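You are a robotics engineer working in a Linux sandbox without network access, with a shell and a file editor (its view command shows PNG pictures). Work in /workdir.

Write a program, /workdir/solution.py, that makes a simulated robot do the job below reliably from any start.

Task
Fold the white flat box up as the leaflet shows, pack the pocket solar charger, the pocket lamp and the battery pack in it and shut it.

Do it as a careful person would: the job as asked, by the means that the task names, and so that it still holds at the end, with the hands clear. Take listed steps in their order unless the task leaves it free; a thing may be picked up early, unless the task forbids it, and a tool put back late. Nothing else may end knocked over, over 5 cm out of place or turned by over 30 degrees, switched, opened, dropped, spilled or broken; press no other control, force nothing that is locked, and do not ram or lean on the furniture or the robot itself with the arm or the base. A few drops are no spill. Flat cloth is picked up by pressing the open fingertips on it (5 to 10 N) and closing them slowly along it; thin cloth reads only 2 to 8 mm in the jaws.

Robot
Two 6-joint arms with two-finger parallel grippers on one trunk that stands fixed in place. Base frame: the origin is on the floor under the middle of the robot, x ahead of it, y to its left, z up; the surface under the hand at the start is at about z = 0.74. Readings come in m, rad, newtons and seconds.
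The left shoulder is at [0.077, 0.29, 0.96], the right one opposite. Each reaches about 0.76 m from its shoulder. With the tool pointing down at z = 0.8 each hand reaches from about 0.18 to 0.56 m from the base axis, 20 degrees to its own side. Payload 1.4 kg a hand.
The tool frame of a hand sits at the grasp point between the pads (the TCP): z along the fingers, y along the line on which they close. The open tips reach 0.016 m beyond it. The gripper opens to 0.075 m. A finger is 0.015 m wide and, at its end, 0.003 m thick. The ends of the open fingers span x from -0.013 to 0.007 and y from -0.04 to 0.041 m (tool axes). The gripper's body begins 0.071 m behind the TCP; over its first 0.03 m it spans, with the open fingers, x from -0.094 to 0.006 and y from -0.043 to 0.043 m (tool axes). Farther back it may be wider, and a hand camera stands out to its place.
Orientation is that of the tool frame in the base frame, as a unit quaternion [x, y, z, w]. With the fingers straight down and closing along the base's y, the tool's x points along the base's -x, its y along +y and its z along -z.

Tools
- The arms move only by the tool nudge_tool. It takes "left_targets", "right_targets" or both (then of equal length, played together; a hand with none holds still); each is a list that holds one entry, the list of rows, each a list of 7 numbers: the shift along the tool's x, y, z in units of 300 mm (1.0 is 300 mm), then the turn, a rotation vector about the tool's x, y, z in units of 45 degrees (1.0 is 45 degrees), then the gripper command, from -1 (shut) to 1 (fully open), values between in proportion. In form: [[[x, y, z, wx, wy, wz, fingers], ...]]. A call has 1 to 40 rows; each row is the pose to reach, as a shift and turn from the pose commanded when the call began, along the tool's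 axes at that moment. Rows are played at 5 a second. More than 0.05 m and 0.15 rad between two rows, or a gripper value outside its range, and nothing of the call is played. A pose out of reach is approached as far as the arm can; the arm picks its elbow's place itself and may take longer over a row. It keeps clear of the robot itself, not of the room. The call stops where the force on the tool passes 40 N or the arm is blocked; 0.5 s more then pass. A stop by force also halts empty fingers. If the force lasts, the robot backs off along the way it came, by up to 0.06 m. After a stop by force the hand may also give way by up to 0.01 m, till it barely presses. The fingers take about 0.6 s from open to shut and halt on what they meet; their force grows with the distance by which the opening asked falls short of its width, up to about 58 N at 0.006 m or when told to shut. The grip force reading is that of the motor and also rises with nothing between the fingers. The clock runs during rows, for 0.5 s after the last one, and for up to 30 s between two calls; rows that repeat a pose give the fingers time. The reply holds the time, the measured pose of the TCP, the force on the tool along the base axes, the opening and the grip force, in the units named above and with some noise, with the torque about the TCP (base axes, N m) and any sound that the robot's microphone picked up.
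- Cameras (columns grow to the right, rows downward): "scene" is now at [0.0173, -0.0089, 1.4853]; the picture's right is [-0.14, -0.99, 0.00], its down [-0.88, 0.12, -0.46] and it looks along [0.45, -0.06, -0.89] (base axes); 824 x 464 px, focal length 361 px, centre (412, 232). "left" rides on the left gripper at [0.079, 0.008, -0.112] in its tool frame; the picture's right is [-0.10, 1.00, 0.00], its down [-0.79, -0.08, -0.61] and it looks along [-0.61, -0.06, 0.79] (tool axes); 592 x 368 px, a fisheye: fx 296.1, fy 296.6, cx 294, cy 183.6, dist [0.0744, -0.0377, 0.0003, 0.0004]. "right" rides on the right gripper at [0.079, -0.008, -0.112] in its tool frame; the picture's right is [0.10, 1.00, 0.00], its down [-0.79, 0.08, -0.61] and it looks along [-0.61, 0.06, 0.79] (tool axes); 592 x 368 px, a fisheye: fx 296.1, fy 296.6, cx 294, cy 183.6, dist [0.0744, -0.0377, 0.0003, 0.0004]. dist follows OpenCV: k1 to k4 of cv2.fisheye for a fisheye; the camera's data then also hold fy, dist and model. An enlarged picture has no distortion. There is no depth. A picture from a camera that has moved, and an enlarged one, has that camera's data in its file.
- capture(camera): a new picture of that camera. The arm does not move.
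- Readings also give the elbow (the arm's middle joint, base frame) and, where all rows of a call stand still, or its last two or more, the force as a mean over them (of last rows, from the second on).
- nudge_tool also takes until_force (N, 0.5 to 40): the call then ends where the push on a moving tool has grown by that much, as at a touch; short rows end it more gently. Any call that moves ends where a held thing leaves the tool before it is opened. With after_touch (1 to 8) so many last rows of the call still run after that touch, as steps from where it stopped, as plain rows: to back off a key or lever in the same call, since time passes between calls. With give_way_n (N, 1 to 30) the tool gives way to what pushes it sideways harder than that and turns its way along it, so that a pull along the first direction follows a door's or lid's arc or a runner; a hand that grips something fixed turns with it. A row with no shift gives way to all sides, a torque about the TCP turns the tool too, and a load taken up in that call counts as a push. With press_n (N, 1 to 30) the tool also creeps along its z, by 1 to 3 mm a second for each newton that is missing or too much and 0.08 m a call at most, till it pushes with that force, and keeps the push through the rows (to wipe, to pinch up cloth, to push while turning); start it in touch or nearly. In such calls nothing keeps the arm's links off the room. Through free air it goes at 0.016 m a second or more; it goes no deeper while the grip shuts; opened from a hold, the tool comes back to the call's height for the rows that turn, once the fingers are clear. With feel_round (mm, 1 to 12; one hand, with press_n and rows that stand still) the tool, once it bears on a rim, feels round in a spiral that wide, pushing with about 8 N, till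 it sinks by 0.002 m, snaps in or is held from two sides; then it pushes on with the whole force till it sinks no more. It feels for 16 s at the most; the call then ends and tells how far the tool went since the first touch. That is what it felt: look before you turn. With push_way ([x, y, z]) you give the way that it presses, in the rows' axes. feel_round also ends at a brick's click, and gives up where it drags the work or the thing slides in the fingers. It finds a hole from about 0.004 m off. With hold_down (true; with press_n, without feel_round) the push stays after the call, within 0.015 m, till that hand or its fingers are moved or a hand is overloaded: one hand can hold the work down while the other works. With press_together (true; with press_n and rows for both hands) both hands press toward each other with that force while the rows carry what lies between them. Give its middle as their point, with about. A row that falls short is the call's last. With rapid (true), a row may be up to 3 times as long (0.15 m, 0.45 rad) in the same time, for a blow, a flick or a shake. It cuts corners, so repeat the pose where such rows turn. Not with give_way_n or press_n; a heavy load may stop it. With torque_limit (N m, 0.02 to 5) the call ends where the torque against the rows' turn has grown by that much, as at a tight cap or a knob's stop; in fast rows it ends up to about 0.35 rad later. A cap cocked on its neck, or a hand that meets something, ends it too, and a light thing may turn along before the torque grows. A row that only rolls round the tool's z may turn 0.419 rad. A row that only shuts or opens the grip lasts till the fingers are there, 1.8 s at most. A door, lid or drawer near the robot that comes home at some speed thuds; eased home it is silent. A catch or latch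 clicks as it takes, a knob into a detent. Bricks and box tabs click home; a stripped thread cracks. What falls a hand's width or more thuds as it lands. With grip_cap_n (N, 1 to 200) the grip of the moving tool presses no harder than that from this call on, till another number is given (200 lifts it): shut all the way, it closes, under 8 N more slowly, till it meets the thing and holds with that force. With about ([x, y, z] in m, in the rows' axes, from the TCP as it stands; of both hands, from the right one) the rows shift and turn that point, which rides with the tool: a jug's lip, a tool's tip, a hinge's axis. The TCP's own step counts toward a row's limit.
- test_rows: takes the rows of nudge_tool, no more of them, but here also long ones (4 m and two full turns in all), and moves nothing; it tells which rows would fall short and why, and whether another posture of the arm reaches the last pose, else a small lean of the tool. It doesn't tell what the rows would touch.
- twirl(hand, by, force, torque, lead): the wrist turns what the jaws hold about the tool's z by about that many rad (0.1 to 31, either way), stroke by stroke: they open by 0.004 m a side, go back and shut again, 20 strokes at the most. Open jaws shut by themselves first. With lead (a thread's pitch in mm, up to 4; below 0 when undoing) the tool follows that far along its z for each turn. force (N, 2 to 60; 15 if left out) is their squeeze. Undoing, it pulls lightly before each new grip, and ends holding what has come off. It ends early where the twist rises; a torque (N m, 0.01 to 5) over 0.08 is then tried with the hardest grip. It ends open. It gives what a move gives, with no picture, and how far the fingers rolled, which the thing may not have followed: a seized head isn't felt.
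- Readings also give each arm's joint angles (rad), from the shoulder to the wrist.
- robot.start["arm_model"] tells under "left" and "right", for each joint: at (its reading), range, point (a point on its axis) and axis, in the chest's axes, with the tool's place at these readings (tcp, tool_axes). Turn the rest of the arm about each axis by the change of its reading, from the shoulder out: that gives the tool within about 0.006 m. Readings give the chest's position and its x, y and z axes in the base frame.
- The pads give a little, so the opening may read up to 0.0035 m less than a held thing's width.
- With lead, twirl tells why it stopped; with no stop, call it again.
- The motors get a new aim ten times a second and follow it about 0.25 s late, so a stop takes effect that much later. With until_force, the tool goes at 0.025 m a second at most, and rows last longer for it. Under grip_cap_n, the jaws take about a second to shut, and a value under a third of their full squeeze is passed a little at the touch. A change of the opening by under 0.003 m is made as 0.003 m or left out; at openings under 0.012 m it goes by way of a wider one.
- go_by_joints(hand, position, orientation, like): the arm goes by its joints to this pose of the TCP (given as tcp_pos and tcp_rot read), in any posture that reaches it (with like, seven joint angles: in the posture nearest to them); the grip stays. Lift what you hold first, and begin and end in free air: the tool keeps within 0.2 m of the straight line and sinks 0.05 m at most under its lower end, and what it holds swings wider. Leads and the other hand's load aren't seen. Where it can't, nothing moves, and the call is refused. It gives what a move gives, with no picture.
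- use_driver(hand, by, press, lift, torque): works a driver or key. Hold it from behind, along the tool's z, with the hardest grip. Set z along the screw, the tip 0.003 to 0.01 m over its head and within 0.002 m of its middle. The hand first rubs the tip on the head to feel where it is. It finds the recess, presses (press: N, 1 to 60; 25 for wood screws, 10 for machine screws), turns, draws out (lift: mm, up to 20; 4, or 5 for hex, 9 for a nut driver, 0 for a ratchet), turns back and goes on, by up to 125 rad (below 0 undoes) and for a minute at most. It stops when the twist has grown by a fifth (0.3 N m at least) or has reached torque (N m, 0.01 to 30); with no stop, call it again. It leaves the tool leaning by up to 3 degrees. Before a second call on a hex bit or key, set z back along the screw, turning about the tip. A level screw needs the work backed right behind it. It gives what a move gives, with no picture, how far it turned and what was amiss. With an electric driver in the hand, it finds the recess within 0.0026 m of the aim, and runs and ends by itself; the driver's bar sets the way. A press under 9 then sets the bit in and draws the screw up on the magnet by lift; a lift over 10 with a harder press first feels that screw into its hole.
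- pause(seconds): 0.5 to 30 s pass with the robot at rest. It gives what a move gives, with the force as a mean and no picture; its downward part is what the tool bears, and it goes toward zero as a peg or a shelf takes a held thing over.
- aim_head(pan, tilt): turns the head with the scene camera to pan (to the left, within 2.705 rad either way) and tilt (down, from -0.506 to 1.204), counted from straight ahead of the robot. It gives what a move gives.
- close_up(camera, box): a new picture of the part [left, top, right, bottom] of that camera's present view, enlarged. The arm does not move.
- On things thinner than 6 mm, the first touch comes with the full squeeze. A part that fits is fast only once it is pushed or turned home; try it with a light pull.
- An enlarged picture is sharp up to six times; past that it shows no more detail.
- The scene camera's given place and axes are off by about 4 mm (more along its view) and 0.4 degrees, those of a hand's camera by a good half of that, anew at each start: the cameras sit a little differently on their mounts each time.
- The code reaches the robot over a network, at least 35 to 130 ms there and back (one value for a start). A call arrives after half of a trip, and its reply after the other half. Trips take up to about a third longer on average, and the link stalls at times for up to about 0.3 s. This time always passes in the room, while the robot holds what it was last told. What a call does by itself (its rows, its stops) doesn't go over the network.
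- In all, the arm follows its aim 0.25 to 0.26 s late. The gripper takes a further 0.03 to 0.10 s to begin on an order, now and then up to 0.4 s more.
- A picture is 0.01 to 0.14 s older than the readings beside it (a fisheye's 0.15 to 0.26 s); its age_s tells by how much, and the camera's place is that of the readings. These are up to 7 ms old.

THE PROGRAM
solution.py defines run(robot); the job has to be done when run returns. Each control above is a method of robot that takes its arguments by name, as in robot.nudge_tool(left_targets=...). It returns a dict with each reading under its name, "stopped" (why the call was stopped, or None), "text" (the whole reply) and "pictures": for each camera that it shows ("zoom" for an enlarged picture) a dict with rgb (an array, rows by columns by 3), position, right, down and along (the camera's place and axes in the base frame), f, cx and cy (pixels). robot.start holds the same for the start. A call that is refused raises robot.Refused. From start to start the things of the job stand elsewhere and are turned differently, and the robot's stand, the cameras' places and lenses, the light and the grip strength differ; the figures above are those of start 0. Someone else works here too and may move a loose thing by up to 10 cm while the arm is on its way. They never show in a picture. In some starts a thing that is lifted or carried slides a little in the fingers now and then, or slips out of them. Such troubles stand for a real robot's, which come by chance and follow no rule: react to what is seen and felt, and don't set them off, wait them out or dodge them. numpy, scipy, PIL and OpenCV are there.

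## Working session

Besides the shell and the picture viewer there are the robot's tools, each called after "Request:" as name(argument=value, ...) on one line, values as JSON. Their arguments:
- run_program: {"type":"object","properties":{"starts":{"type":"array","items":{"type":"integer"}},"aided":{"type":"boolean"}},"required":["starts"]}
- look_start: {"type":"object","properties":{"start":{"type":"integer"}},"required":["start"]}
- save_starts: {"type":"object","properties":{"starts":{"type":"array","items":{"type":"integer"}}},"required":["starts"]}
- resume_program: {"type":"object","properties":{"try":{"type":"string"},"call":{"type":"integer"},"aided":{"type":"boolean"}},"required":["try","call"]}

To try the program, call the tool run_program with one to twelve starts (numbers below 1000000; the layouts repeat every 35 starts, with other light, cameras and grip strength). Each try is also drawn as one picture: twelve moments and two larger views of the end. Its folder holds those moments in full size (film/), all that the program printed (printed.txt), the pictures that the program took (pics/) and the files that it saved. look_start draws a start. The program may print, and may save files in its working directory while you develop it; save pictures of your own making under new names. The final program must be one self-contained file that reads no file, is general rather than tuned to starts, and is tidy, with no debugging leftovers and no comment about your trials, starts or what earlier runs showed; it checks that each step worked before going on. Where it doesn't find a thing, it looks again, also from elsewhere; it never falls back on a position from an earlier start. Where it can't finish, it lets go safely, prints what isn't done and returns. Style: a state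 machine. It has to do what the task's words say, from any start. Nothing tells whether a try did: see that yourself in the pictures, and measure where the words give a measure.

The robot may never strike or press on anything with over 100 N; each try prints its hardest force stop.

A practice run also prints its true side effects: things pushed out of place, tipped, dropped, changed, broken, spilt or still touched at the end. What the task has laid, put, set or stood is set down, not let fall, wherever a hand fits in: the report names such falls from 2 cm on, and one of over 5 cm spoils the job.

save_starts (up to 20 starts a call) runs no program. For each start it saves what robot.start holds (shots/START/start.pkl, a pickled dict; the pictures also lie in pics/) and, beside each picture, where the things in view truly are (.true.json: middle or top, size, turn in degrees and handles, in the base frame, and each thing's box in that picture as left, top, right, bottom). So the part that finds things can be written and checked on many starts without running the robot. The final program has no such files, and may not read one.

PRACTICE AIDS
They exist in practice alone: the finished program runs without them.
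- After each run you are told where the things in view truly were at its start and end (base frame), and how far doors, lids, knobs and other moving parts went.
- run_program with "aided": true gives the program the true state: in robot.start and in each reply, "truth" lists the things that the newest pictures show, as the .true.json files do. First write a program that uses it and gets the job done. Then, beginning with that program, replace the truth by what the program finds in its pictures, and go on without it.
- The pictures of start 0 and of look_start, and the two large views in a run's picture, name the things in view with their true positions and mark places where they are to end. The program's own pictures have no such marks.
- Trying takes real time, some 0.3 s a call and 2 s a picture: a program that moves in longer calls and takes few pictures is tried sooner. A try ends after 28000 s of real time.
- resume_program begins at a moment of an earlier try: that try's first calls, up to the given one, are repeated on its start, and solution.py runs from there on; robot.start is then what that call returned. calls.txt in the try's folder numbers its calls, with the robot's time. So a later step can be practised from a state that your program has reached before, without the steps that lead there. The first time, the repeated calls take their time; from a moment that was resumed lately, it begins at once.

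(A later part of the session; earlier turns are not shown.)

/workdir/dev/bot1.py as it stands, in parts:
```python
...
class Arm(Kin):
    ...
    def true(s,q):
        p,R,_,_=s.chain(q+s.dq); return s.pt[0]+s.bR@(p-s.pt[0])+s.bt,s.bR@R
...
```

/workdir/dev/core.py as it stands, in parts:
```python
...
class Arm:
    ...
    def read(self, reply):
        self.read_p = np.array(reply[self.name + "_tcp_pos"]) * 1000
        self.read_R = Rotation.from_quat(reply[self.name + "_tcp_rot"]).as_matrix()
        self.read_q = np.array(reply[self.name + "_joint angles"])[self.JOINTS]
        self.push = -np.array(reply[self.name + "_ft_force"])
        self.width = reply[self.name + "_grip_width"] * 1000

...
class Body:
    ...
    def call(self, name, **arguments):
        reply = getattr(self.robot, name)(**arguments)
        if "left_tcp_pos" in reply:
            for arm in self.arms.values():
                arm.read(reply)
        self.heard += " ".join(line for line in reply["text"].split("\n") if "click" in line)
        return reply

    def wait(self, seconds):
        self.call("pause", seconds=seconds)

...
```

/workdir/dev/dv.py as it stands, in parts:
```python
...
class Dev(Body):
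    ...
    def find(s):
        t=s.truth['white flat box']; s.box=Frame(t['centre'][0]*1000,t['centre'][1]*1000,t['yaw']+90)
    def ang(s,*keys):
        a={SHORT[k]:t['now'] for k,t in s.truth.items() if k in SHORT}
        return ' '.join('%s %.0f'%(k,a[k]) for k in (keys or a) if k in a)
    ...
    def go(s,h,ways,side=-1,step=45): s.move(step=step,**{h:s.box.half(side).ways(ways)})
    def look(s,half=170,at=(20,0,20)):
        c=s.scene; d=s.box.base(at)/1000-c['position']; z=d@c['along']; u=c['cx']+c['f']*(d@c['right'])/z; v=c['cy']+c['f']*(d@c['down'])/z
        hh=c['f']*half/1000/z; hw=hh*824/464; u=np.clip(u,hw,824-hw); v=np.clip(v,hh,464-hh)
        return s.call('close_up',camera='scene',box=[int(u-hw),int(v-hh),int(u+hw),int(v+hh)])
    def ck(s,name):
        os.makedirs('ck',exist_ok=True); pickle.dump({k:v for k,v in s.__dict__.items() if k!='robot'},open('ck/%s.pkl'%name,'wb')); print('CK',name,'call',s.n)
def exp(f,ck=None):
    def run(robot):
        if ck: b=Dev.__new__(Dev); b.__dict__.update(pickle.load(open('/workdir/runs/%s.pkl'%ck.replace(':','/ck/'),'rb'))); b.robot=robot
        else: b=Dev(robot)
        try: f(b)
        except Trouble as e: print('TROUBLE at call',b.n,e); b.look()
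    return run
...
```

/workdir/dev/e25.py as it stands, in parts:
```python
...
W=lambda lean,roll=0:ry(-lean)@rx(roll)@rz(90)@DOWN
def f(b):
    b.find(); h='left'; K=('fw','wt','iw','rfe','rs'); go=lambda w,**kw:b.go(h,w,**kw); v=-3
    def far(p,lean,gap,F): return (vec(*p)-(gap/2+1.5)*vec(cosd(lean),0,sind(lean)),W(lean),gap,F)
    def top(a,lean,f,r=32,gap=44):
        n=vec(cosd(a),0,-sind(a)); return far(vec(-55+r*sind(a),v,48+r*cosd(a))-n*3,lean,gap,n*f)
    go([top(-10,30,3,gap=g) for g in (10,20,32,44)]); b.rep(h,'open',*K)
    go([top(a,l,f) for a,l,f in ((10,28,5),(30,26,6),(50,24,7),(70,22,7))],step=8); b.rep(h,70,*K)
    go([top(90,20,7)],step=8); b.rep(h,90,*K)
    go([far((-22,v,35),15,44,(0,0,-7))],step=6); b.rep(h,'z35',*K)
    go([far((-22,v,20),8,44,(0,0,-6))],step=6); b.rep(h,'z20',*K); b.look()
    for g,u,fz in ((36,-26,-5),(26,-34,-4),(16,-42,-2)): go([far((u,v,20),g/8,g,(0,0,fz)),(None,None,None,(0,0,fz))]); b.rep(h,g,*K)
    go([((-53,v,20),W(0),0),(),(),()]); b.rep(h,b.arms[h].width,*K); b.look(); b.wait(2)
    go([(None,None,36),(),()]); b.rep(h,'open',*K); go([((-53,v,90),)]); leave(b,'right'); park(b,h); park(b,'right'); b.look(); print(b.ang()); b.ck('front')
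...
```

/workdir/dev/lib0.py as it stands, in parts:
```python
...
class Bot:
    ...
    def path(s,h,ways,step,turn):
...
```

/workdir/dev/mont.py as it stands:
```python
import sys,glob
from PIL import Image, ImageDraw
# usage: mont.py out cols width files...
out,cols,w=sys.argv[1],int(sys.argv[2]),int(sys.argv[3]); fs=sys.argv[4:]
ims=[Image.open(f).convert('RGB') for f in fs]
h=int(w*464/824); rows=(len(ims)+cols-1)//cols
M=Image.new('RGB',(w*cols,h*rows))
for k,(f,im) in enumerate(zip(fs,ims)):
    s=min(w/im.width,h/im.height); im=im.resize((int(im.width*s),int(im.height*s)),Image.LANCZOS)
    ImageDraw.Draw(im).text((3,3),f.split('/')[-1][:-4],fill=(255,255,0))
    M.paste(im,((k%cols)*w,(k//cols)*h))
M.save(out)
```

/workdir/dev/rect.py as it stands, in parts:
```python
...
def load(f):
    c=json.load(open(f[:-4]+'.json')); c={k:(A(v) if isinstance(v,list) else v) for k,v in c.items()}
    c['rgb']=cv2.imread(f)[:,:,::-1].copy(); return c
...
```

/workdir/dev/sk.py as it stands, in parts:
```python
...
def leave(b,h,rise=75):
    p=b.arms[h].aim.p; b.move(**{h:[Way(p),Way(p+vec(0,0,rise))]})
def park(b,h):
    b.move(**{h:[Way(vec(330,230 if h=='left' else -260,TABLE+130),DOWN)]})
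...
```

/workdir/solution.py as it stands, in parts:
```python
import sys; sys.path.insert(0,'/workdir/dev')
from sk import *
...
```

Request:
resume_program(try="033_start63", call=91, aided=true)

```text
start 63: the program ran to its end; ended at 263 s after 32 calls; force stops 0; side effects: none; picture: runs/035_start63/film.png
truly, at the start (base frame, m): white flat box middle [0.378, -0.088, 0.741], turned -90.0 degrees; pocket solar charger middle [0.356, 0.105, 0.748], turned 56.0 degrees; white flat box inside top [0.38, -0.088, 0.743], turned -90.0 degrees; pocket lamp middle [0.453, 0.107, 0.749], turned -126.0 degrees; battery pack middle [0.548, 0.113, 0.749], turned -26.0 degrees; white flat box front wall middle [0.299, -0.088, 0.741], turned to -0.0 degrees (shut 90.0, open 0.0); white flat box wall top middle [0.273, -0.088, 0.741], turned to -0.0 degrees (shut 90.0, open 0.0); white flat box inner wall middle [0.248, -0.088, 0.741], turned to -0.0 degrees (shut 90.0, open 0.0); white flat box right front ear middle [0.297, -0.207, 0.741], turned to -0.0 degrees (shut 90.0, open 0.0); white flat box right side middle [0.378, -0.207, 0.741], turned to 0.0 degrees (shut 90.0, open 0.0); white flat box left front ear middle [0.297, 0.031, 0.741], turned to -0.0 degrees (shut 90.0, open 0.0); white flat box back wall middle [0.458, -0.088, 0.741], turned to -0.0 degrees (shut 90.0, open 0.0); white flat box left side middle [0.378, 0.031, 0.741], turned to 0.0 degrees (shut 90.0, open 0.0); white flat box right back ear middle [0.457, -0.207, 0.741], turned to 0.0 degrees (shut 90.0, open 0.0); white flat box left back ear middle [0.457, 0.031, 0.741], turned to 0.0 degrees (shut 90.0, open 0.0); white flat box lid middle [0.532, -0.088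, 0.741], turned to -0.0 degrees (shut 90.0, open 0.0)
truly, at the end (base frame, m): white flat box middle [0.373, -0.06, 0.741], turned 174.0 degrees; pocket solar charger middle [0.299, 0.162, 0.748], turned 90.0 degrees; white flat box inside top [0.372, -0.061, 0.743], turned 174.0 degrees; pocket lamp middle [0.399, 0.168, 0.749], turned -90.0 degrees; battery pack middle [0.548, 0.12, 0.749], turned -25.0 degrees; white flat box lid flap middle [0.351, -0.282, 0.742], turned to 0.0 degrees (shut 90.0, open 0.0); white flat box lid middle [0.358, -0.212, 0.742], turned to 0.3 degrees (shut 90.0, open 0.0); white flat box right lid wing middle [0.25, -0.204, 0.742], turned to 0.0 degrees (shut 90.0, open 0.0); white flat box back wall middle [0.365, -0.139, 0.742], turned to 0.0 degrees (shut 90.0, open 0.0); white flat box right back ear middle [0.294, -0.112, 0.765], turned to 74.5 degrees (shut 90.0, open 0.0); white flat box left lid wing middle [0.465, -0.225, 0.742], turned to 0.1 degrees (shut 90.0, open 0.0); white flat box left back ear middle [0.439, -0.126, 0.765], turned to 76.5 degrees (shut 90.0, open 0.0); white flat box right side middle [0.276, -0.05, 0.764], turned to 88.6 degrees (shut 90.0, open 0.0); white flat box right front ear middle [0.31, 0.0, 0.765], turned to 89.6 degrees (shut 90.0, open 0.0); white flat box wall top middle [0.378, -0.007, 0.787], turned to 76.3 degrees (shut 90.0, open 0.0); white flat box left side middle [0.469, -0.069, 0.764], turned to 88.6 degrees (shut 90.0, open 0.0)
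truly, parts that move: white flat box front wall turns from 90 (shut) to 0 (open) degrees: -0 at the start, -0 to 92.9 on the way, 89.5 at the end; white flat box wall top turns from 90 (shut) to 0 (open) degrees: -0 at the start, -0 to 97.7 on the way, 76.3 at the end; white flat box inner wall turns from 90 (shut) to 0 (open) degrees: -0 at the start, -0 to 110.1 on the way, 102.6 at the end; white flat box right front ear turns from 90 (shut) to 0 (open) degrees: -0 at the start, -0 to 104.6 on the way, 89.6 at the end; white flat box right side turns from 90 (shut) to 0 (open) degrees: 0 at the start, 0 to 90.2 on the way, 88.6 at the end; white flat box left front ear turns from 90 (shut) to 0 (open) degrees: -0 at the start, -0 to 104.6 on the way, 89.6 at the end; white flat box back wall turns from 90 (shut) to 0 (open) degrees: -0 at the start, -0 to 2.9 on the way, 0 at the end; white flat box left side turns from 90 (shut) to 0 (open) degrees: 0 at the start, 0 to 90.2 on the way, 88.6 at the end
open (-73 -3 76) F (1 0 -1) fw 89 wt 6 iw 6 rfe 89 rs 79 
70 (-39 -4 54) F (-1 0 -6) fw 93 wt 49 iw 13 rfe 105 rs 79 
90 (-40 -4 43) F (-0 1 -5) fw 88 wt 71 iw 13 rfe 98 rs 85 
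z35 (-43 -3 27) F (1 1 -6) fw 87 wt 98 iw 14 rfe 90 rs 90 
z20 (-42 -4 20) F (0 1 -5) fw 88 wt 98 iw 30 rfe 90 rs 90 
CK half call 100
3.9 low w20.2 (-47 -3 19) F (1 1 -5) fw 90 wt 97 iw 59 rfe 90 rs 90 
13.1 18 w19.4 (-47 -3 20) F (-0 -0 -6) fw 90 wt 97 iw 61 rfe 90 rs 90 
31.5 14 w17.6 (-49 -2 20) F (1 -0 -5) fw 90 wt 90 iw 70 rfe 90 rs 90 
59.8 shut w8.4 (-53 -3 20) F (0 -0 -4) fw 90 wt 73 iw 107 rfe 90 rs 89 
59.8 wait w8.4 (-53 -3 20) F (0 1 -4) fw 90 wt 73 iw 107 rfe 90 rs 89 
60.4 back w10.6 (-53 -1 20) F (-2 -2 -6) fw 90 wt 67 iw 110 rfe 90 rs 89 
59.7 fwd w9.0 (-51 -3 25) F (4 2 -5) fw 91 wt 78 iw 102 rfe 90 rs 89 box (0 0 4) 0 3
60.2 down w8.4 (-54 -3 17) F (-1 -1 -17) fw 90 wt 76 iw 105 rfe 90 rs 89 
open (-52 -2 16) F (0 0 -1) fw 90 wt 76 iw 103 rfe 90 rs 89 
fw 90 wt 76 iw 103 rfe 90 rs 89 lfe 90 bw 0 ls 89 rbe 74 lbe 76 lid 0 rw 0 lw 0 fl 0
CK front call 123
```

```bash
cd /workdir; python3 dev/mont.py pics/a.png 2 700 $(ls runs/035_start63/pics/*zoom.png | tail -3); grep -i -c click runs/035_start63/*.txt
```

```text
runs/035_start63/calls.txt:0
runs/035_start63/printed.txt:0
```

View /workdir/pics/a.png

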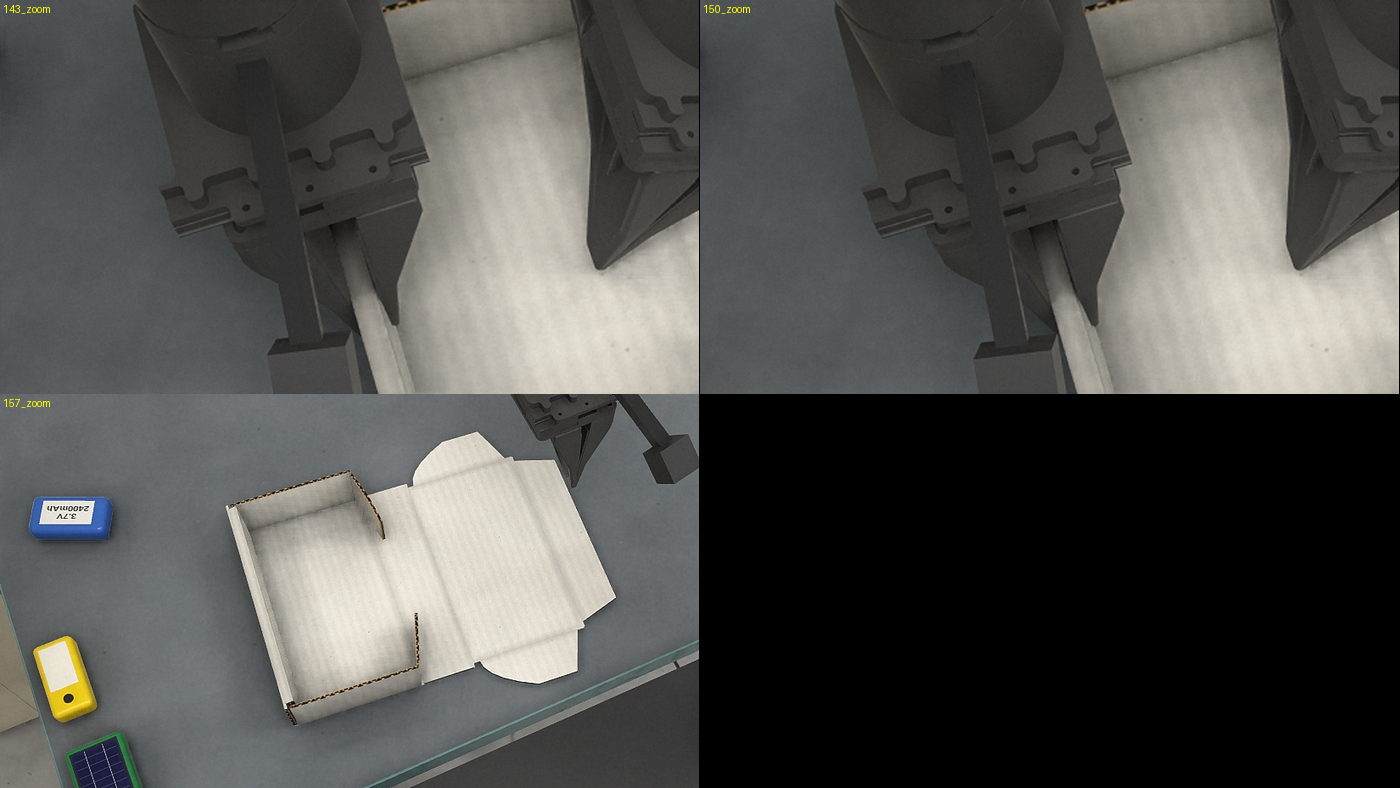

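```bash
cd /workdir; python3 - <<'E'
s=open('dev/e25.py').read()
i=s.index("    go([far((-22,v,20)")
s=s[:i]+'''    go([far((-21,v,20),8,44,(0,0,-6)),far((-18,v,9),4,44,(0,0,-6))],step=6); b.rep(h,'z9',*K); go([far((-18,v,7),2,44,(0,0,-6))],step=6); b.rep(h,'z9',*K)
    def rep(t):
        r=b.call('pause',seconds=1); print(r['left_gripper_force'],end=' '); b.rep(h,'%s w%.1f'%(t,b.arms[h].width),*K); return r
    for g in (34,26,20,16): go([((-59+g/2,v,7),W(0),g,(0,0,-3))]); rep(g)
    go([((-53,v,7),W(0),0,(0,0,-3)),(None,None,None,(0,0,-3))]); rep('shut')
    go([(),(None,None,30),(),()]); b.rep(h,'open',*K); go([((-53,v,65),),(None,W(0),0),(),()]); b.ck('pinched')
    go([((-51,v,50),)])
    for F in (10,20,30): go([((-51,v,47),None,None,(0,0,-F))],step=4); r=rep(F)
    print(r['text'][-400:],list(r))
    leave(b,h); leave(b,'right'); park(b,h); park(b,'right'); b.look(); print(b.ang()); b.ck('front')
run=exp(f,'033_start63:up')
'''
open('dev/e27.py','w').write(s)
E
cp dev/e27.py solution.py
```

```text
(no output)
```

Request:
resume_program(try="033_start63", call=91, aided=true)

```text
start 63: the program ran to its end; ended at 259 s after 31 calls; force stops 0; side effects: none; picture: runs/036_start63/film.png
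truly, at the start (base frame, m): white flat box middle [0.378, -0.088, 0.741], turned -90.0 degrees; pocket solar charger middle [0.356, 0.105, 0.748], turned 56.0 degrees; white flat box inside top [0.38, -0.088, 0.743], turned -90.0 degrees; pocket lamp middle [0.453, 0.107, 0.749], turned -126.0 degrees; battery pack middle [0.548, 0.113, 0.749], turned -26.0 degrees; white flat box front wall middle [0.299, -0.088, 0.741], turned to -0.0 degrees (shut 90.0, open 0.0); white flat box wall top middle [0.273, -0.088, 0.741], turned to -0.0 degrees (shut 90.0, open 0.0); white flat box inner wall middle [0.248, -0.088, 0.741], turned to -0.0 degrees (shut 90.0, open 0.0); white flat box right front ear middle [0.297, -0.207, 0.741], turned to -0.0 degrees (shut 90.0, open 0.0); white flat box right side middle [0.378, -0.207, 0.741], turned to 0.0 degrees (shut 90.0, open 0.0); white flat box left front ear middle [0.297, 0.031, 0.741], turned to -0.0 degrees (shut 90.0, open 0.0); white flat box back wall middle [0.458, -0.088, 0.741], turned to -0.0 degrees (shut 90.0, open 0.0); white flat box left side middle [0.378, 0.031, 0.741], turned to 0.0 degrees (shut 90.0, open 0.0); white flat box right back ear middle [0.457, -0.207, 0.741], turned to 0.0 degrees (shut 90.0, open 0.0); white flat box left back ear middle [0.457, 0.031, 0.741], turned to 0.0 degrees (shut 90.0, open 0.0); white flat box lid middle [0.532, -0.088, 0.741], turned to -0.0 degrees (shut 90.0, open 0.0)
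truly, at the end (base frame, m): white flat box middle [0.372, -0.064, 0.741], turned 174.0 degrees; pocket solar charger middle [0.299, 0.162, 0.748], turned 90.0 degrees; white flat box inside top [0.372, -0.065, 0.743], turned 174.0 degrees; pocket lamp middle [0.399, 0.168, 0.749], turned -90.0 degrees; battery pack middle [0.548, 0.12, 0.749], turned -25.0 degrees; white flat box lid flap middle [0.349, -0.285, 0.742], turned to 0.0 degrees (shut 90.0, open 0.0); white flat box lid middle [0.356, -0.216, 0.742], turned to -0.1 degrees (shut 90.0, open 0.0); white flat box right lid wing middle [0.248, -0.208, 0.742], turned to 0.0 degrees (shut 90.0, open 0.0); white flat box right back ear middle [0.292, -0.116, 0.766], turned to 74.4 degrees (shut 90.0, open 0.0); white flat box back wall middle [0.364, -0.143, 0.742], turned to 0.1 degrees (shut 90.0, open 0.0); white flat box left lid wing middle [0.463, -0.23, 0.742], turned to 0.1 degrees (shut 90.0, open 0.0); white flat box left back ear middle [0.44, -0.13, 0.766], turned to 76.4 degrees (shut 90.0, open 0.0); white flat box wall top middle [0.382, 0.031, 0.769], turned to 51.7 degrees (shut 90.0, open 0.0); white flat box inner wall middle [0.38, 0.014, 0.786], turned to 57.7 degrees (shut 90.0, open 0.0); white flat box right side middle [0.274, -0.053, 0.764], turned to 83.8 degrees (shut 90.0, open 0.0); white flat box right front ear middle [0.307, 0.002, 0.767], turned to 78.0 degrees (shut 90.0, open 0.0)
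truly, parts that move: white flat box front wall turns from 90 (shut) to 0 (open) degrees: -0 at the start, -0 to 92.9 on the way, 32.3 at the end; white flat box wall top turns from 90 (shut) to 0 (open) degrees: -0 at the start, -0 to 97.5 on the way, 51.7 at the end; white flat box inner wall turns from 90 (shut) to 0 (open) degrees: -0 at the start, -0 to 109.6 on the way, 57.7 at the end; white flat box right front ear turns from 90 (shut) to 0 (open) degrees: -0 at the start, -0 to 104.6 on the way, 78 at the end; white flat box right side turns from 90 (shut) to 0 (open) degrees: 0 at the start, 0 to 90.1 on the way, 83.8 at the end; white flat box left front ear turns from 90 (shut) to 0 (open) degrees: -0 at the start, -0 to 104.6 on the way, 77.9 at the end; white flat box back wall turns from 90 (shut) to 0 (open) degrees: -0 at the start, -0 to 1.2 on the way, 0.1 at the end; white flat box left side turns from 90 (shut) to 0 (open) degrees: 0 at the start, 0 to 90.1 on the way, 83.8 at the end
open (-72 -3 76) F (1 -0 -1) fw 89 wt 6 iw 5 rfe 89 rs 79 
70 (-39 -4 54) F (-1 0 -6) fw 93 wt 49 iw 13 rfe 105 rs 79 
90 (-39 -4 44) F (-1 -1 -5) fw 89 wt 70 iw 13 rfe 99 rs 85 
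z35 (-42 -4 27) F (0 0 -5) fw 87 wt 98 iw 15 rfe 90 rs 90 
z9 (-37 -7 1) F (1 2 -2) fw 88 wt 97 iw 30 rfe 90 rs 90 
z9 (-37 -6 0) F (0 1 -3) fw 88 wt 97 iw 28 rfe 90 rs 90 
33.5 34 w38.8 (-39 -7 2) F (3 1 -2) fw 84 wt 71 iw 63 rfe 89 rs 89 box (0 0 2) 0 1
 STOP 100 stopped in row 1 (left hand): the held thing left the tool; the commanded pose is now the 
0.7 26 w26.0 (-45 -4 2) F (-1 0 -0) fw 88 wt 74 iw 87 rfe 89 rs 89 box (4 -1 1) 0 0
1.8 20 w20.4 (-46 -4 2) F (-2 -1 -1) fw 88 wt 74 iw 91 rfe 90 rs 89 box (4 -1 1) 0 0
7.4 16 w15.6 (-48 -4 2) F (-0 -1 -2) fw 89 wt 73 iw 98 rfe 90 rs 89 box (4 -1 1) 0 0
23.6 shut w8.8 (-52 -3 2) F (-2 -1 -2) fw 90 wt 71 iw 110 rfe 90 rs 88 box (4 -1 1) 0 0
open (-55 -3 5) F (-1 1 -0) fw 90 wt 70 iw 109 rfe 90 rs 88 box (4 -1 1) 0 0
CK pinched call 110
45.9 10 w0.0 (-56 -3 43) F (-0 -2 -10) fw 90 wt 70 iw 108 rfe 90 rs 88 box (4 -1 1) 0 0
46.2 20 w0.0 (-105 -6 -1) F (5 -2 -4) fw 7 wt 57 iw 62 rfe 78 rs 86 box (4 -1 1) 0 0
46.3 30 w0.0 (-105 -7 -3) F (3 -4 -12) fw 6 wt 59 iw 62 rfe 78 rs 86 box (4 -1 1) 0 0
t_force: [0.7, -2.2, 19.8]
right_mean force: [0.32, -1.93, 19.7]
right_wrist_torque: [0.12, 0.06, 0.01]
right_grip_width: 0.0
right_gripper_force: 45.9
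right_joint angles: [0.318, 0.627, 0.0, 2.166, -0.042, 1.056, 0.463]
right_elbow: [0.226, -0.2449, 1.174]
chest position: [-0.0003, 0.0001, 0.96]
chest axes: [[1.0, 0.0, 0.0003], [0.0, 1.0, 0.0], [-0.0003, 0.0, 1.0]]
head pan, tilt: [-0.429, 1.201] ['stopped', 'text', 'clock', 'left_tcp_pos', 'left_tcp_rot', 'left_ft_force', 'left_mean force', 'left_wrist_torque', 'left_grip_width', 'left_gripper_force', 'left_joint angles', 'left_elbow', 'right_tcp_pos', 'right_tcp_rot', 'right_ft_force', 'right_mean force', 'right_wrist_torque', 'right_grip_width', 'right_gripper_force', 'right_joint angles', 'right_elbow', 'chest position', 'chest axes', 'head pan, tilt', 'truth', 'pictures']
fw 32 wt 52 iw 58 rfe 78 rs 84 lfe 78 bw 0 ls 84 rbe 74 lbe 76 lid -0 rw 0 lw 0 fl 0
CK front call 122
```

```bash
cd /workdir; cat > dev/e28.py <<'E'
import sys; sys.path.insert(0,'/workdir/dev')
from sk import *
def f(b):
    b.find(); h='left'; K=('fw','wt','iw','rfe','rs'); go=lambda w,**kw:b.go(h,w,**kw); v=-3
    def rep(t):
        r=b.call('pause',seconds=1); b.rep(h,t,*K); return r
    leave(b,'right'); park(b,'right')
    go([((-50,v,70),DOWN)]); go([((-50,v,52),)]); rep('above')
    for F in (5,10,15,20,25,30): go([((-50,v,48),None,None,(F/12,0,-F))],step=4); r=rep(F)
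    b.wait(5); go([((-50,v,48),),((-50,v,55),)]); rep('off'); leave(b,h); park(b,h); b.look(); print(b.ang()); b.ck('front')
run=exp(f,'036_start63:pinched')
E
cp dev/e28.py solution.py
```

```text
(no output)
```

Request:
resume_program(try="036_start63", call=110, aided=true)

```text
start 63: the program ran to its end; ended at 280 s after 23 calls; force stops 0; side effects: none; picture: runs/037_start63/film.png
truly, at the start (base frame, m): white flat box middle [0.378, -0.088, 0.741], turned -90.0 degrees; pocket solar charger middle [0.356, 0.105, 0.748], turned 56.0 degrees; white flat box inside top [0.38, -0.088, 0.743], turned -90.0 degrees; pocket lamp middle [0.453, 0.107, 0.749], turned -126.0 degrees; battery pack middle [0.548, 0.113, 0.749], turned -26.0 degrees; white flat box front wall middle [0.299, -0.088, 0.741], turned to -0.0 degrees (shut 90.0, open 0.0); white flat box wall top middle [0.273, -0.088, 0.741], turned to -0.0 degrees (shut 90.0, open 0.0); white flat box inner wall middle [0.248, -0.088, 0.741], turned to -0.0 degrees (shut 90.0, open 0.0); white flat box right front ear middle [0.297, -0.207, 0.741], turned to -0.0 degrees (shut 90.0, open 0.0); white flat box right side middle [0.378, -0.207, 0.741], turned to 0.0 degrees (shut 90.0, open 0.0); white flat box left front ear middle [0.297, 0.031, 0.741], turned to -0.0 degrees (shut 90.0, open 0.0); white flat box back wall middle [0.458, -0.088, 0.741], turned to -0.0 degrees (shut 90.0, open 0.0); white flat box left side middle [0.378, 0.031, 0.741], turned to 0.0 degrees (shut 90.0, open 0.0); white flat box right back ear middle [0.457, -0.207, 0.741], turned to 0.0 degrees (shut 90.0, open 0.0); white flat box left back ear middle [0.457, 0.031, 0.741], turned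 to 0.0 degrees (shut 90.0, open 0.0); white flat box lid middle [0.532, -0.088, 0.741], turned to -0.0 degrees (shut 90.0, open 0.0)
truly, at the end (base frame, m): white flat box middle [0.372, -0.064, 0.741], turned 174.0 degrees; pocket solar charger middle [0.299, 0.162, 0.748], turned 90.0 degrees; white flat box inside top [0.372, -0.065, 0.743], turned 174.0 degrees; pocket lamp middle [0.399, 0.168, 0.749], turned -90.0 degrees; battery pack middle [0.548, 0.12, 0.749], turned -25.0 degrees; white flat box lid flap middle [0.349, -0.285, 0.741], turned to 0.0 degrees (shut 90.0, open 0.0); white flat box lid middle [0.356, -0.216, 0.742], turned to -0.0 degrees (shut 90.0, open 0.0); white flat box right lid wing middle [0.248, -0.207, 0.742], turned to 0.0 degrees (shut 90.0, open 0.0); white flat box back wall middle [0.364, -0.142, 0.742], turned to 0.0 degrees (shut 90.0, open 0.0); white flat box right back ear middle [0.292, -0.116, 0.766], turned to 74.4 degrees (shut 90.0, open 0.0); white flat box left lid wing middle [0.463, -0.23, 0.742], turned to 0.1 degrees (shut 90.0, open 0.0); white flat box left back ear middle [0.439, -0.13, 0.766], turned to 76.4 degrees (shut 90.0, open 0.0); white flat box wall top middle [0.381, 0.021, 0.779], turned to 50.4 degrees (shut 90.0, open 0.0); white flat box right side middle [0.274, -0.053, 0.764], turned to 85.5 degrees (shut 90.0, open 0.0); white flat box inner wall middle [0.378, -0.001, 0.789], turned to 62.8 degrees (shut 90.0, open 0.0); white flat box right front ear middle [0.308, 0.0, 0.766], turned to 83.4 degrees (shut 90.0, open 0.0)
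truly, parts that move: white flat box front wall turns from 90 (shut) to 0 (open) degrees: -0 at the start, -0 to 92.9 on the way, 50 at the end; white flat box wall top turns from 90 (shut) to 0 (open) degrees: -0 at the start, -0 to 97.5 on the way, 50.4 at the end; white flat box inner wall turns from 90 (shut) to 0 (open) degrees: -0 at the start, -0 to 109.6 on the way, 62.8 at the end; white flat box right front ear turns from 90 (shut) to 0 (open) degrees: -0 at the start, -0 to 104.6 on the way, 83.4 at the end; white flat box right side turns from 90 (shut) to 0 (open) degrees: 0 at the start, 0 to 90.9 on the way, 85.5 at the end; white flat box left front ear turns from 90 (shut) to 0 (open) degrees: -0 at the start, -0 to 104.6 on the way, 82.5 at the end; white flat box back wall turns from 90 (shut) to 0 (open) degrees: -0 at the start, -0 to 1.2 on the way, 0 at the end; white flat box left side turns from 90 (shut) to 0 (open) degrees: 0 at the start, 0 to 90.9 on the way, 84.4 at the end
above (-49 -1 55) F (0 0 -2) fw 50 wt 52 iw 63 rfe 83 rs 85 
5 (-46 -1 49) F (-0 -0 -4) fw 53 wt 53 iw 67 rfe 86 rs 88 
10 (-44 -2 45) F (-0 0 -9) fw 55 wt 53 iw 69 rfe 88 rs 90 
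15 (-43 -3 44) F (-1 -0 -14) fw 55 wt 51 iw 72 rfe 88 rs 90 
20 (-42 -4 42) F (-1 -1 -18) fw 56 wt 50 iw 73 rfe 88 rs 90 
25 (-42 -5 41) F (-1 -0 -23) fw 56 wt 50 iw 73 rfe 88 rs 90 
30 (-42 -6 39) F (-1 -1 -26) fw 56 wt 50 iw 73 rfe 88 rs 91 
off (-49 -2 53) F (-1 0 -0) fw 52 wt 50 iw 66 rfe 84 rs 86 
fw 50 wt 50 iw 63 rfe 83 rs 86 lfe 82 bw 0 ls 84 rbe 74 lbe 76 lid -0 rw 0 lw 0 fl 0
CK front call 133
```

```bash
cd /workdir; python3 - <<'E'
import json,glob
seen={}
for f in glob.glob('shots/*/pics/*.true.json'):
    for t in json.load(open(f)) if isinstance(json.load(open(f)),list) else json.load(open(f)).get('things',[]):
        seen.setdefault(t['name'],t)
for n,t in seen.items(): print({k:v for k,v in t.items() if k not in('box','centre','yaw')})
E
```

```text
{'name': 'white flat box', 'size': [0.193, 0.113, 0.003], 'tilt': 0, 'foot_top_z': [0.74, 0.743]}
{'name': 'pocket solar charger', 'size': [0.048, 0.07, 0.016], 'tilt': 0, 'foot_top_z': [0.74, 0.756]}
{'name': 'white flat box inside', 'top': [0.419, -0.205, 0.743], 'size': [0.166, 0.076]}
{'name': 'pocket lamp', 'size': [0.034, 0.07, 0.018], 'tilt': 0, 'foot_top_z': [0.74, 0.758]}
{'name': 'battery pack', 'size': [0.038, 0.069, 0.019], 'tilt': 0, 'foot_top_z': [0.74, 0.759]}
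{'name': 'white flat box wall top', 'moves': 'turns', 'axis': [-0.21, 0.98, 0.0], 'pivot': [0.318, -0.227, 0.741], 'now': -0.0, 'shut_open': [90.0, 0.0]}
{'name': 'white flat box front wall', 'moves': 'turns', 'axis': [-0.21, 0.98, 0.0], 'pivot': [0.362, -0.218, 0.741], 'now': -0.0, 'shut_open': [90.0, 0.0]}
{'name': 'white flat box inner wall', 'handles': [[0.275, -0.236, 0.741]], 'moves': 'turns', 'axis': [-0.21, 0.98, 0.0], 'pivot': [0.311, -0.228, 0.741], 'now': -0.0, 'shut_open': [90.0, 0.0]}
{'name': 'white flat box right front ear', 'handles': [[0.339, -0.34, 0.741]], 'moves': 'turns', 'axis': [-0.21, 0.98, 0.0], 'pivot': [0.39, -0.334, 0.741], 'now': -0.0, 'shut_open': [90.0, 0.0]}
{'name': 'white flat box left front ear', 'handles': [[0.292, -0.12, 0.741]], 'moves': 'turns', 'axis': [-0.21, 0.98, 0.0], 'pivot': [0.34, -0.1, 0.741], 'now': -0.0, 'shut_open': [90.0, 0.0]}
{'name': 'white flat box right side', 'moves': 'turns', 'axis': [-0.98, -0.21, 0.0], 'pivot': [0.437, -0.3, 0.741], 'now': 0.0, 'shut_open': [90.0, 0.0]}
{'name': 'white flat box left side', 'moves': 'turns', 'axis': [0.98, 0.21, 0.0], 'pivot': [0.397, -0.111, 0.741], 'now': 0.0, 'shut_open': [90.0, 0.0]}
{'name': 'white flat box back wall', 'moves': 'turns', 'axis': [0.21, -0.98, 0.0], 'pivot': [0.472, -0.194, 0.741], 'now': -0.0, 'shut_open': [90.0, 0.0]}
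{'name': 'white flat box right back ear', 'handles': [[0.536, -0.298, 0.741]], 'moves': 'turns', 'axis': [0.21, -0.98, 0.0], 'pivot': [0.494, -0.312, 0.741], 'now': 0.0, 'shut_open': [90.0, 0.0]}
{'name': 'white flat box left back ear', 'handles': [[0.49, -0.078, 0.741]], 'moves': 'turns', 'axis': [0.21, -0.98, 0.0], 'pivot': [0.444, -0.078, 0.741], 'now': 0.0, 'shut_open': [90.0, 0.0]}
{'name': 'white flat box lid', 'moves': 'turns', 'axis': [0.21, -0.98, 0.0], 'pivot': [0.516, -0.185, 0.741], 'now': -0.0, 'shut_open': [90.0, 0.0]}
{'name': 'white flat box right lid wing', 'handles': [[0.263, -0.381, 0.741]], 'moves': 'turns', 'axis': [0.51, 0.86, 0.0], 'pivot': [0.295, -0.384, 0.741], 'now': 0.0, 'shut_open': [90.0, 0.0]}
{'name': 'white flat box lid flap', 'handles': [[0.333, -0.5, 0.741]], 'moves': 'turns', 'axis': [-0.86, 0.51, 0.0], 'pivot': [0.348, -0.475, 0.741], 'now': 0.0, 'shut_open': [90.0, 0.0]}
{'name': 'white flat box left lid wing', 'handles': [[0.35, -0.31, 0.741]], 'moves': 'turns', 'axis': [-0.99, 0.15, 0.0], 'pivot': [0.367, -0.284, 0.741], 'now': 0.0, 'shut_open': [90.0, 0.0]}
```

View /workdir/pics/z003.png

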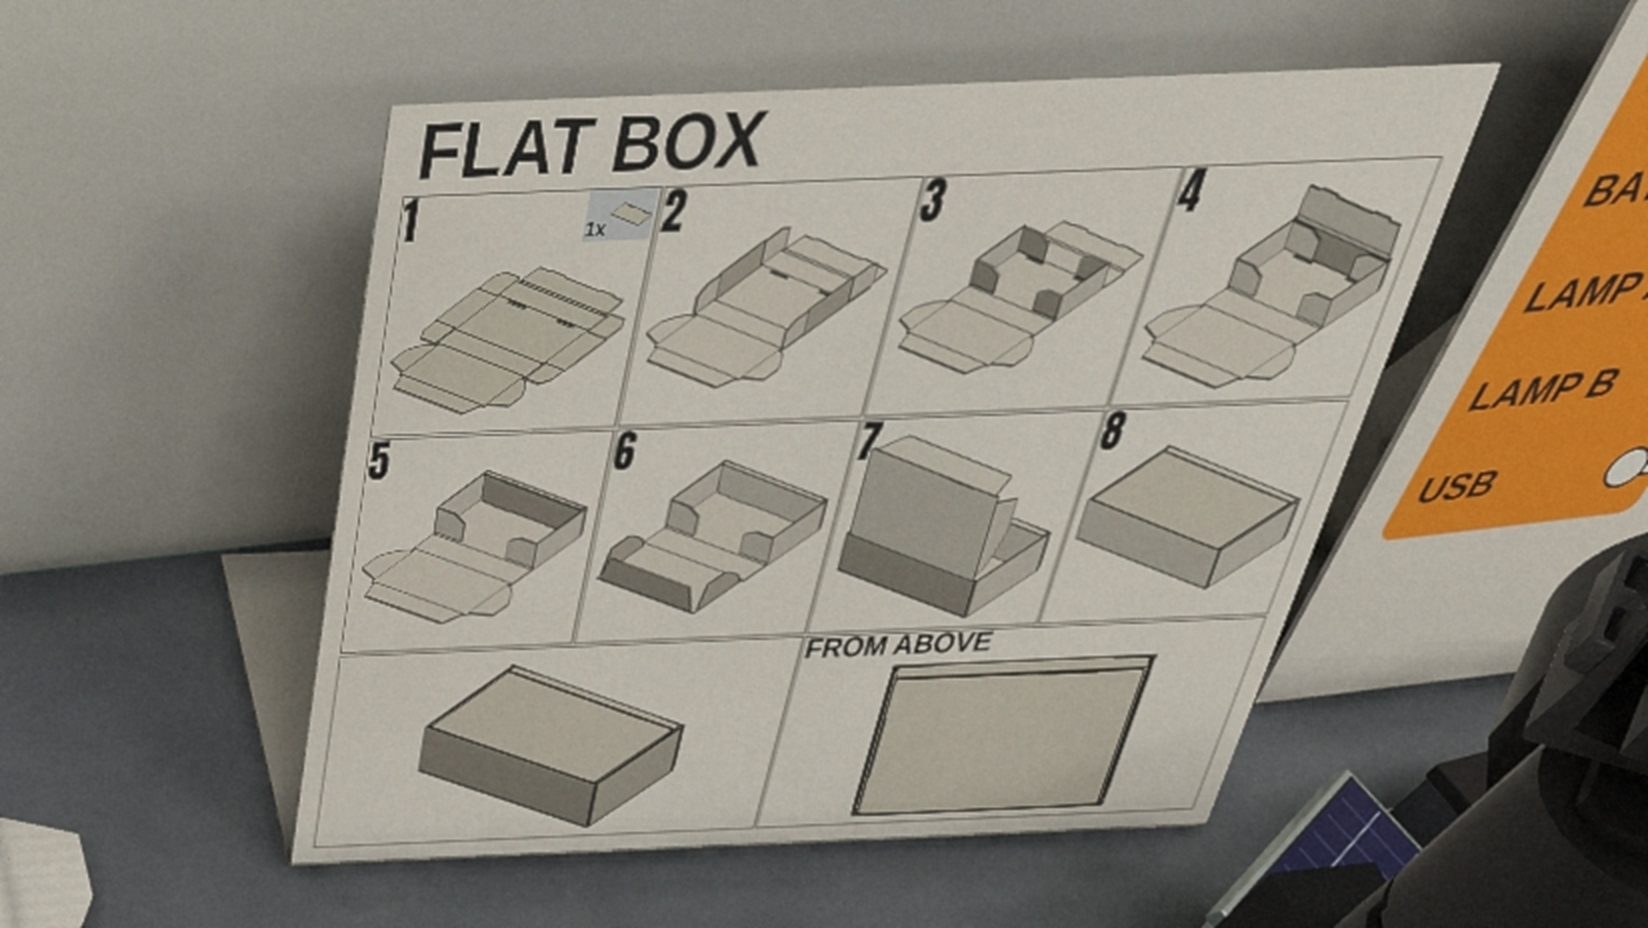

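```bash
cd /workdir; python3 - <<'E'
import json,glob,numpy as np
acc={}
for f in glob.glob('shots/*/pics/*.true.json'):
    T=json.load(open(f)); T=T if isinstance(T,list) else T.get('things',[]); T={t['name']:t for t in T}
    if 'white flat box' not in T: continue
    B=T['white flat box']; a=np.radians(B['yaw']+90); R=np.array([[np.cos(a),np.sin(a),0],[-np.sin(a),np.cos(a),0],[0,0,1]]); c=np.array(B['centre'])
    for n,t in T.items():
        for k in ('pivot','centre','handles','top'):
            if k in t and 'box' in n: acc.setdefault((n[15:],k),[]).append(R@(np.array(t[k]).reshape(-1,3)[0]-c)*1000)
for k in sorted(acc): print(k,len(acc[k]),np.mean(acc[k],0).round(2))
E
```

```text
('', 'centre') 120 [0. 0. 0.]
('back wall', 'centre') 120 [79.22  0.17  0.  ]
('back wall', 'pivot') 120 [5.657e+01 3.000e-02 0.000e+00]
('front wall', 'centre') 120 [-79.29   0.09   0.  ]
('front wall', 'pivot') 120 [-56.65   0.12   0.  ]
('inner wall', 'centre') 108 [-1.3065e+02  1.2000e-01  0.0000e+00]
('inner wall', 'handles') 108 [-1.4476e+02  8.0000e-02  0.0000e+00]
('inner wall', 'pivot') 108 [-1.0838e+02  1.0000e-01  0.0000e+00]
('inside', 'top') 120 [1.7 0.1 2. ]
('left back ear', 'centre') 90 [ 78.62 118.94   0.  ]
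('left back ear', 'handles') 90 [ 97.76 109.95   0.  ]
('left back ear', 'pivot') 90 [ 53.19 119.74   0.  ]
('left front ear', 'centre') 84 [-81.86 119.2    0.  ]
('left front ear', 'handles') 84 [-104.13  109.85    0.  ]
('left front ear', 'pivot') 84 [-53.08 119.79   0.  ]
('left lid wing', 'centre') 42 [155.84 107.92   0.  ]
('left lid wing', 'handles') 42 [166.28 120.79   0.  ]
('left lid wing', 'pivot') 42 [153.2   91.93   0.  ]
('left side', 'centre') 99 [-1.000e-01  1.193e+02  0.000e+00]
('left side', 'pivot') 99 [5.000e-02 9.656e+01 0.000e+00]
('lid', 'centre') 93 [ 1.5334e+02 -9.0000e-02  0.0000e+00]
('lid', 'pivot') 93 [1.0161e+02 6.0000e-02 0.0000e+00]
('lid flap', 'centre') 45 [223.    -0.26   0.  ]
('lid flap', 'handles') 45 [233.62  -0.29   0.  ]
('lid flap', 'pivot') 45 [204.64  -0.23   0.  ]
('right back ear', 'centre') 108 [  78.49 -119.05    0.  ]
('right back ear', 'handles') 108 [  97.46 -114.83    0.  ]
('right back ear', 'pivot') 108 [  53.02 -119.8     0.  ]
('right front ear', 'centre') 111 [ -81.82 -118.97    0.  ]
('right front ear', 'handles') 111 [-1.0411e+02 -1.1476e+02  3.0000e-02]
('right front ear', 'pivot') 111 [ -53.34 -119.67    0.  ]
('right lid wing', 'centre') 72 [ 1.5561e+02 -1.0834e+02  4.0000e-02]
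('right lid wing', 'handles') 72 [ 1.6616e+02 -1.2123e+02  4.0000e-02]
('right lid wing', 'pivot') 72 [ 1.5322e+02 -9.2100e+01  4.0000e-02]
('right side', 'centre') 114 [-1.0000e-01 -1.1912e+02  0.0000e+00]
('right side', 'pivot') 114 [ -0.11 -96.5    0.  ]
('wall top', 'centre') 114 [-105.23    0.13    0.  ]
('wall top', 'pivot') 114 [-101.61    0.16    0.  ]
```

```bash
cd /workdir; sed -e "s/036_start63:pinched/035_start63:front/" -e "s/leave(b,'right'); park(b,'right')$/b.wait(20); print(b.ang())/" -e "s/go(\[((-50,v,70),DOWN)\])/go([((-50,v,90),DOWN,0)])/" dev/e28.py > dev/e29.py; cp dev/e29.py solution.py; grep -n "wait(20)" solution.py
```

```text
7:    b.wait(20); print(b.ang())
```

Request:
resume_program(try="035_start63", call=123, aided=true)

```text
start 63: the program ran to its end; ended at 318 s after 22 calls; force stops 0; side effects: none; picture: runs/038_start63/film.png
truly, at the start (base frame, m): white flat box middle [0.378, -0.088, 0.741], turned -90.0 degrees; pocket solar charger middle [0.356, 0.105, 0.748], turned 56.0 degrees; white flat box inside top [0.38, -0.088, 0.743], turned -90.0 degrees; pocket lamp middle [0.453, 0.107, 0.749], turned -126.0 degrees; battery pack middle [0.548, 0.113, 0.749], turned -26.0 degrees; white flat box front wall middle [0.299, -0.088, 0.741], turned to -0.0 degrees (shut 90.0, open 0.0); white flat box wall top middle [0.273, -0.088, 0.741], turned to -0.0 degrees (shut 90.0, open 0.0); white flat box inner wall middle [0.248, -0.088, 0.741], turned to -0.0 degrees (shut 90.0, open 0.0); white flat box right front ear middle [0.297, -0.207, 0.741], turned to -0.0 degrees (shut 90.0, open 0.0); white flat box right side middle [0.378, -0.207, 0.741], turned to 0.0 degrees (shut 90.0, open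 0.0); white flat box left front ear middle [0.297, 0.031, 0.741], turned to -0.0 degrees (shut 90.0, open 0.0); white flat box back wall middle [0.458, -0.088, 0.741], turned to -0.0 degrees (shut 90.0, open 0.0); white flat box left side middle [0.378, 0.031, 0.741], turned to 0.0 degrees (shut 90.0, open 0.0); white flat box right back ear middle [0.457, -0.207, 0.741], turned to 0.0 degrees (shut 90.0, open 0.0); white flat box left back ear middle [0.457, 0.031, 0.741], turned to 0.0 degrees (shut 90.0, open 0.0); white flat box lid middle [0.532, -0.088, 0.741], turned to -0.0 degrees (shut 90.0, open 0.0)
truly, at the end (base frame, m): white flat box middle [0.372, -0.06, 0.742], turned 174.0 degrees; pocket solar charger middle [0.299, 0.162, 0.748], turned 90.0 degrees; white flat box inside top [0.372, -0.061, 0.743], turned 174.0 degrees; pocket lamp middle [0.399, 0.168, 0.749], turned -90.0 degrees; battery pack middle [0.548, 0.12, 0.749], turned -25.0 degrees; white flat box lid flap middle [0.351, -0.281, 0.742], turned to 0.0 degrees (shut 90.0, open 0.0); white flat box lid middle [0.357, -0.212, 0.742], turned to 0.3 degrees (shut 90.0, open 0.0); white flat box right lid wing middle [0.25, -0.204, 0.742], turned to 0.0 degrees (shut 90.0, open 0.0); white flat box back wall middle [0.365, -0.139, 0.742], turned to -0.0 degrees (shut 90.0, open 0.0); white flat box right back ear middle [0.295, -0.112, 0.764], turned to 74.5 degrees (shut 90.0, open 0.0); white flat box left lid wing middle [0.465, -0.225, 0.742], turned to 0.1 degrees (shut 90.0, open 0.0); white flat box left back ear middle [0.438, -0.126, 0.764], turned to 76.5 degrees (shut 90.0, open 0.0); white flat box right side middle [0.276, -0.05, 0.764], turned to 89.3 degrees (shut 90.0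, open 0.0); white flat box right front ear middle [0.31, 0.0, 0.764], turned to 89.6 degrees (shut 90.0, open 0.0); white flat box wall top middle [0.378, -0.006, 0.786], turned to 91.4 degrees (shut 90.0, open 0.0); white flat box front wall middle [0.378, -0.003, 0.764], turned to 89.3 degrees (shut 90.0, open 0.0)
truly, parts that move: white flat box front wall turns from 90 (shut) to 0 (open) degrees: -0 at the start, -0 to 92.9 on the way, 89.3 at the end; white flat box wall top turns from 90 (shut) to 0 (open) degrees: -0 at the start, -0 to 97.7 on the way, 91.4 at the end; white flat box inner wall turns from 90 (shut) to 0 (open) degrees: -0 at the start, -0 to 110.1 on the way, 87.7 at the end; white flat box right front ear turns from 90 (shut) to 0 (open) degrees: -0 at the start, -0 to 104.6 on the way, 89.6 at the end; white flat box right side turns from 90 (shut) to 0 (open) degrees: 0 at the start, 0 to 90.2 on the way, 89.3 at the end; white flat box left front ear turns from 90 (shut) to 0 (open) degrees: -0 at the start, -0 to 104.6 on the way, 89.6 at the end; white flat box back wall turns from 90 (shut) to 0 (open) degrees: -0 at the start, -0 to 2.9 on the way, -0 at the end; white flat box left side turns from 90 (shut) to 0 (open) degrees: 0 at the start, 0 to 90.2 on the way, 89.3 at the end
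fw 90 wt 76 iw 103 rfe 90 rs 89 lfe 90 bw 0 ls 89 rbe 74 lbe 76 lid 0 rw 0 lw 0 fl 0
above (-48 -5 51) F (0 -0 -1) fw 90 wt 76 iw 103 rfe 90 rs 89 
 TEXT heard: click, click
5 (-47 -7 47) F (-1 -0 -6) fw 89 wt 81 iw 98 rfe 90 rs 89 
10 (-47 -7 46) F (0 -1 -11) fw 89 wt 81 iw 98 rfe 90 rs 89 
15 (-46 -7 45) F (1 1 -15) fw 89 wt 82 iw 98 rfe 90 rs 89 
20 (-45 -8 43) F (-0 -1 -18) fw 90 wt 86 iw 94 rfe 90 rs 89 
25 (-45 -8 42) F (-1 -0 -23) fw 90 wt 90 iw 89 rfe 90 rs 89 
30 (-45 -11 39) F (-0 -0 -27) fw 90 wt 91 iw 88 rfe 90 rs 89 
off (-48 -5 53) F (-1 -1 -0) fw 89 wt 91 iw 88 rfe 90 rs 89 
fw 89 wt 91 iw 88 rfe 90 rs 89 lfe 90 bw -0 ls 89 rbe 74 lbe 76 lid 0 rw 0 lw 0 fl 0
CK front call 145
```

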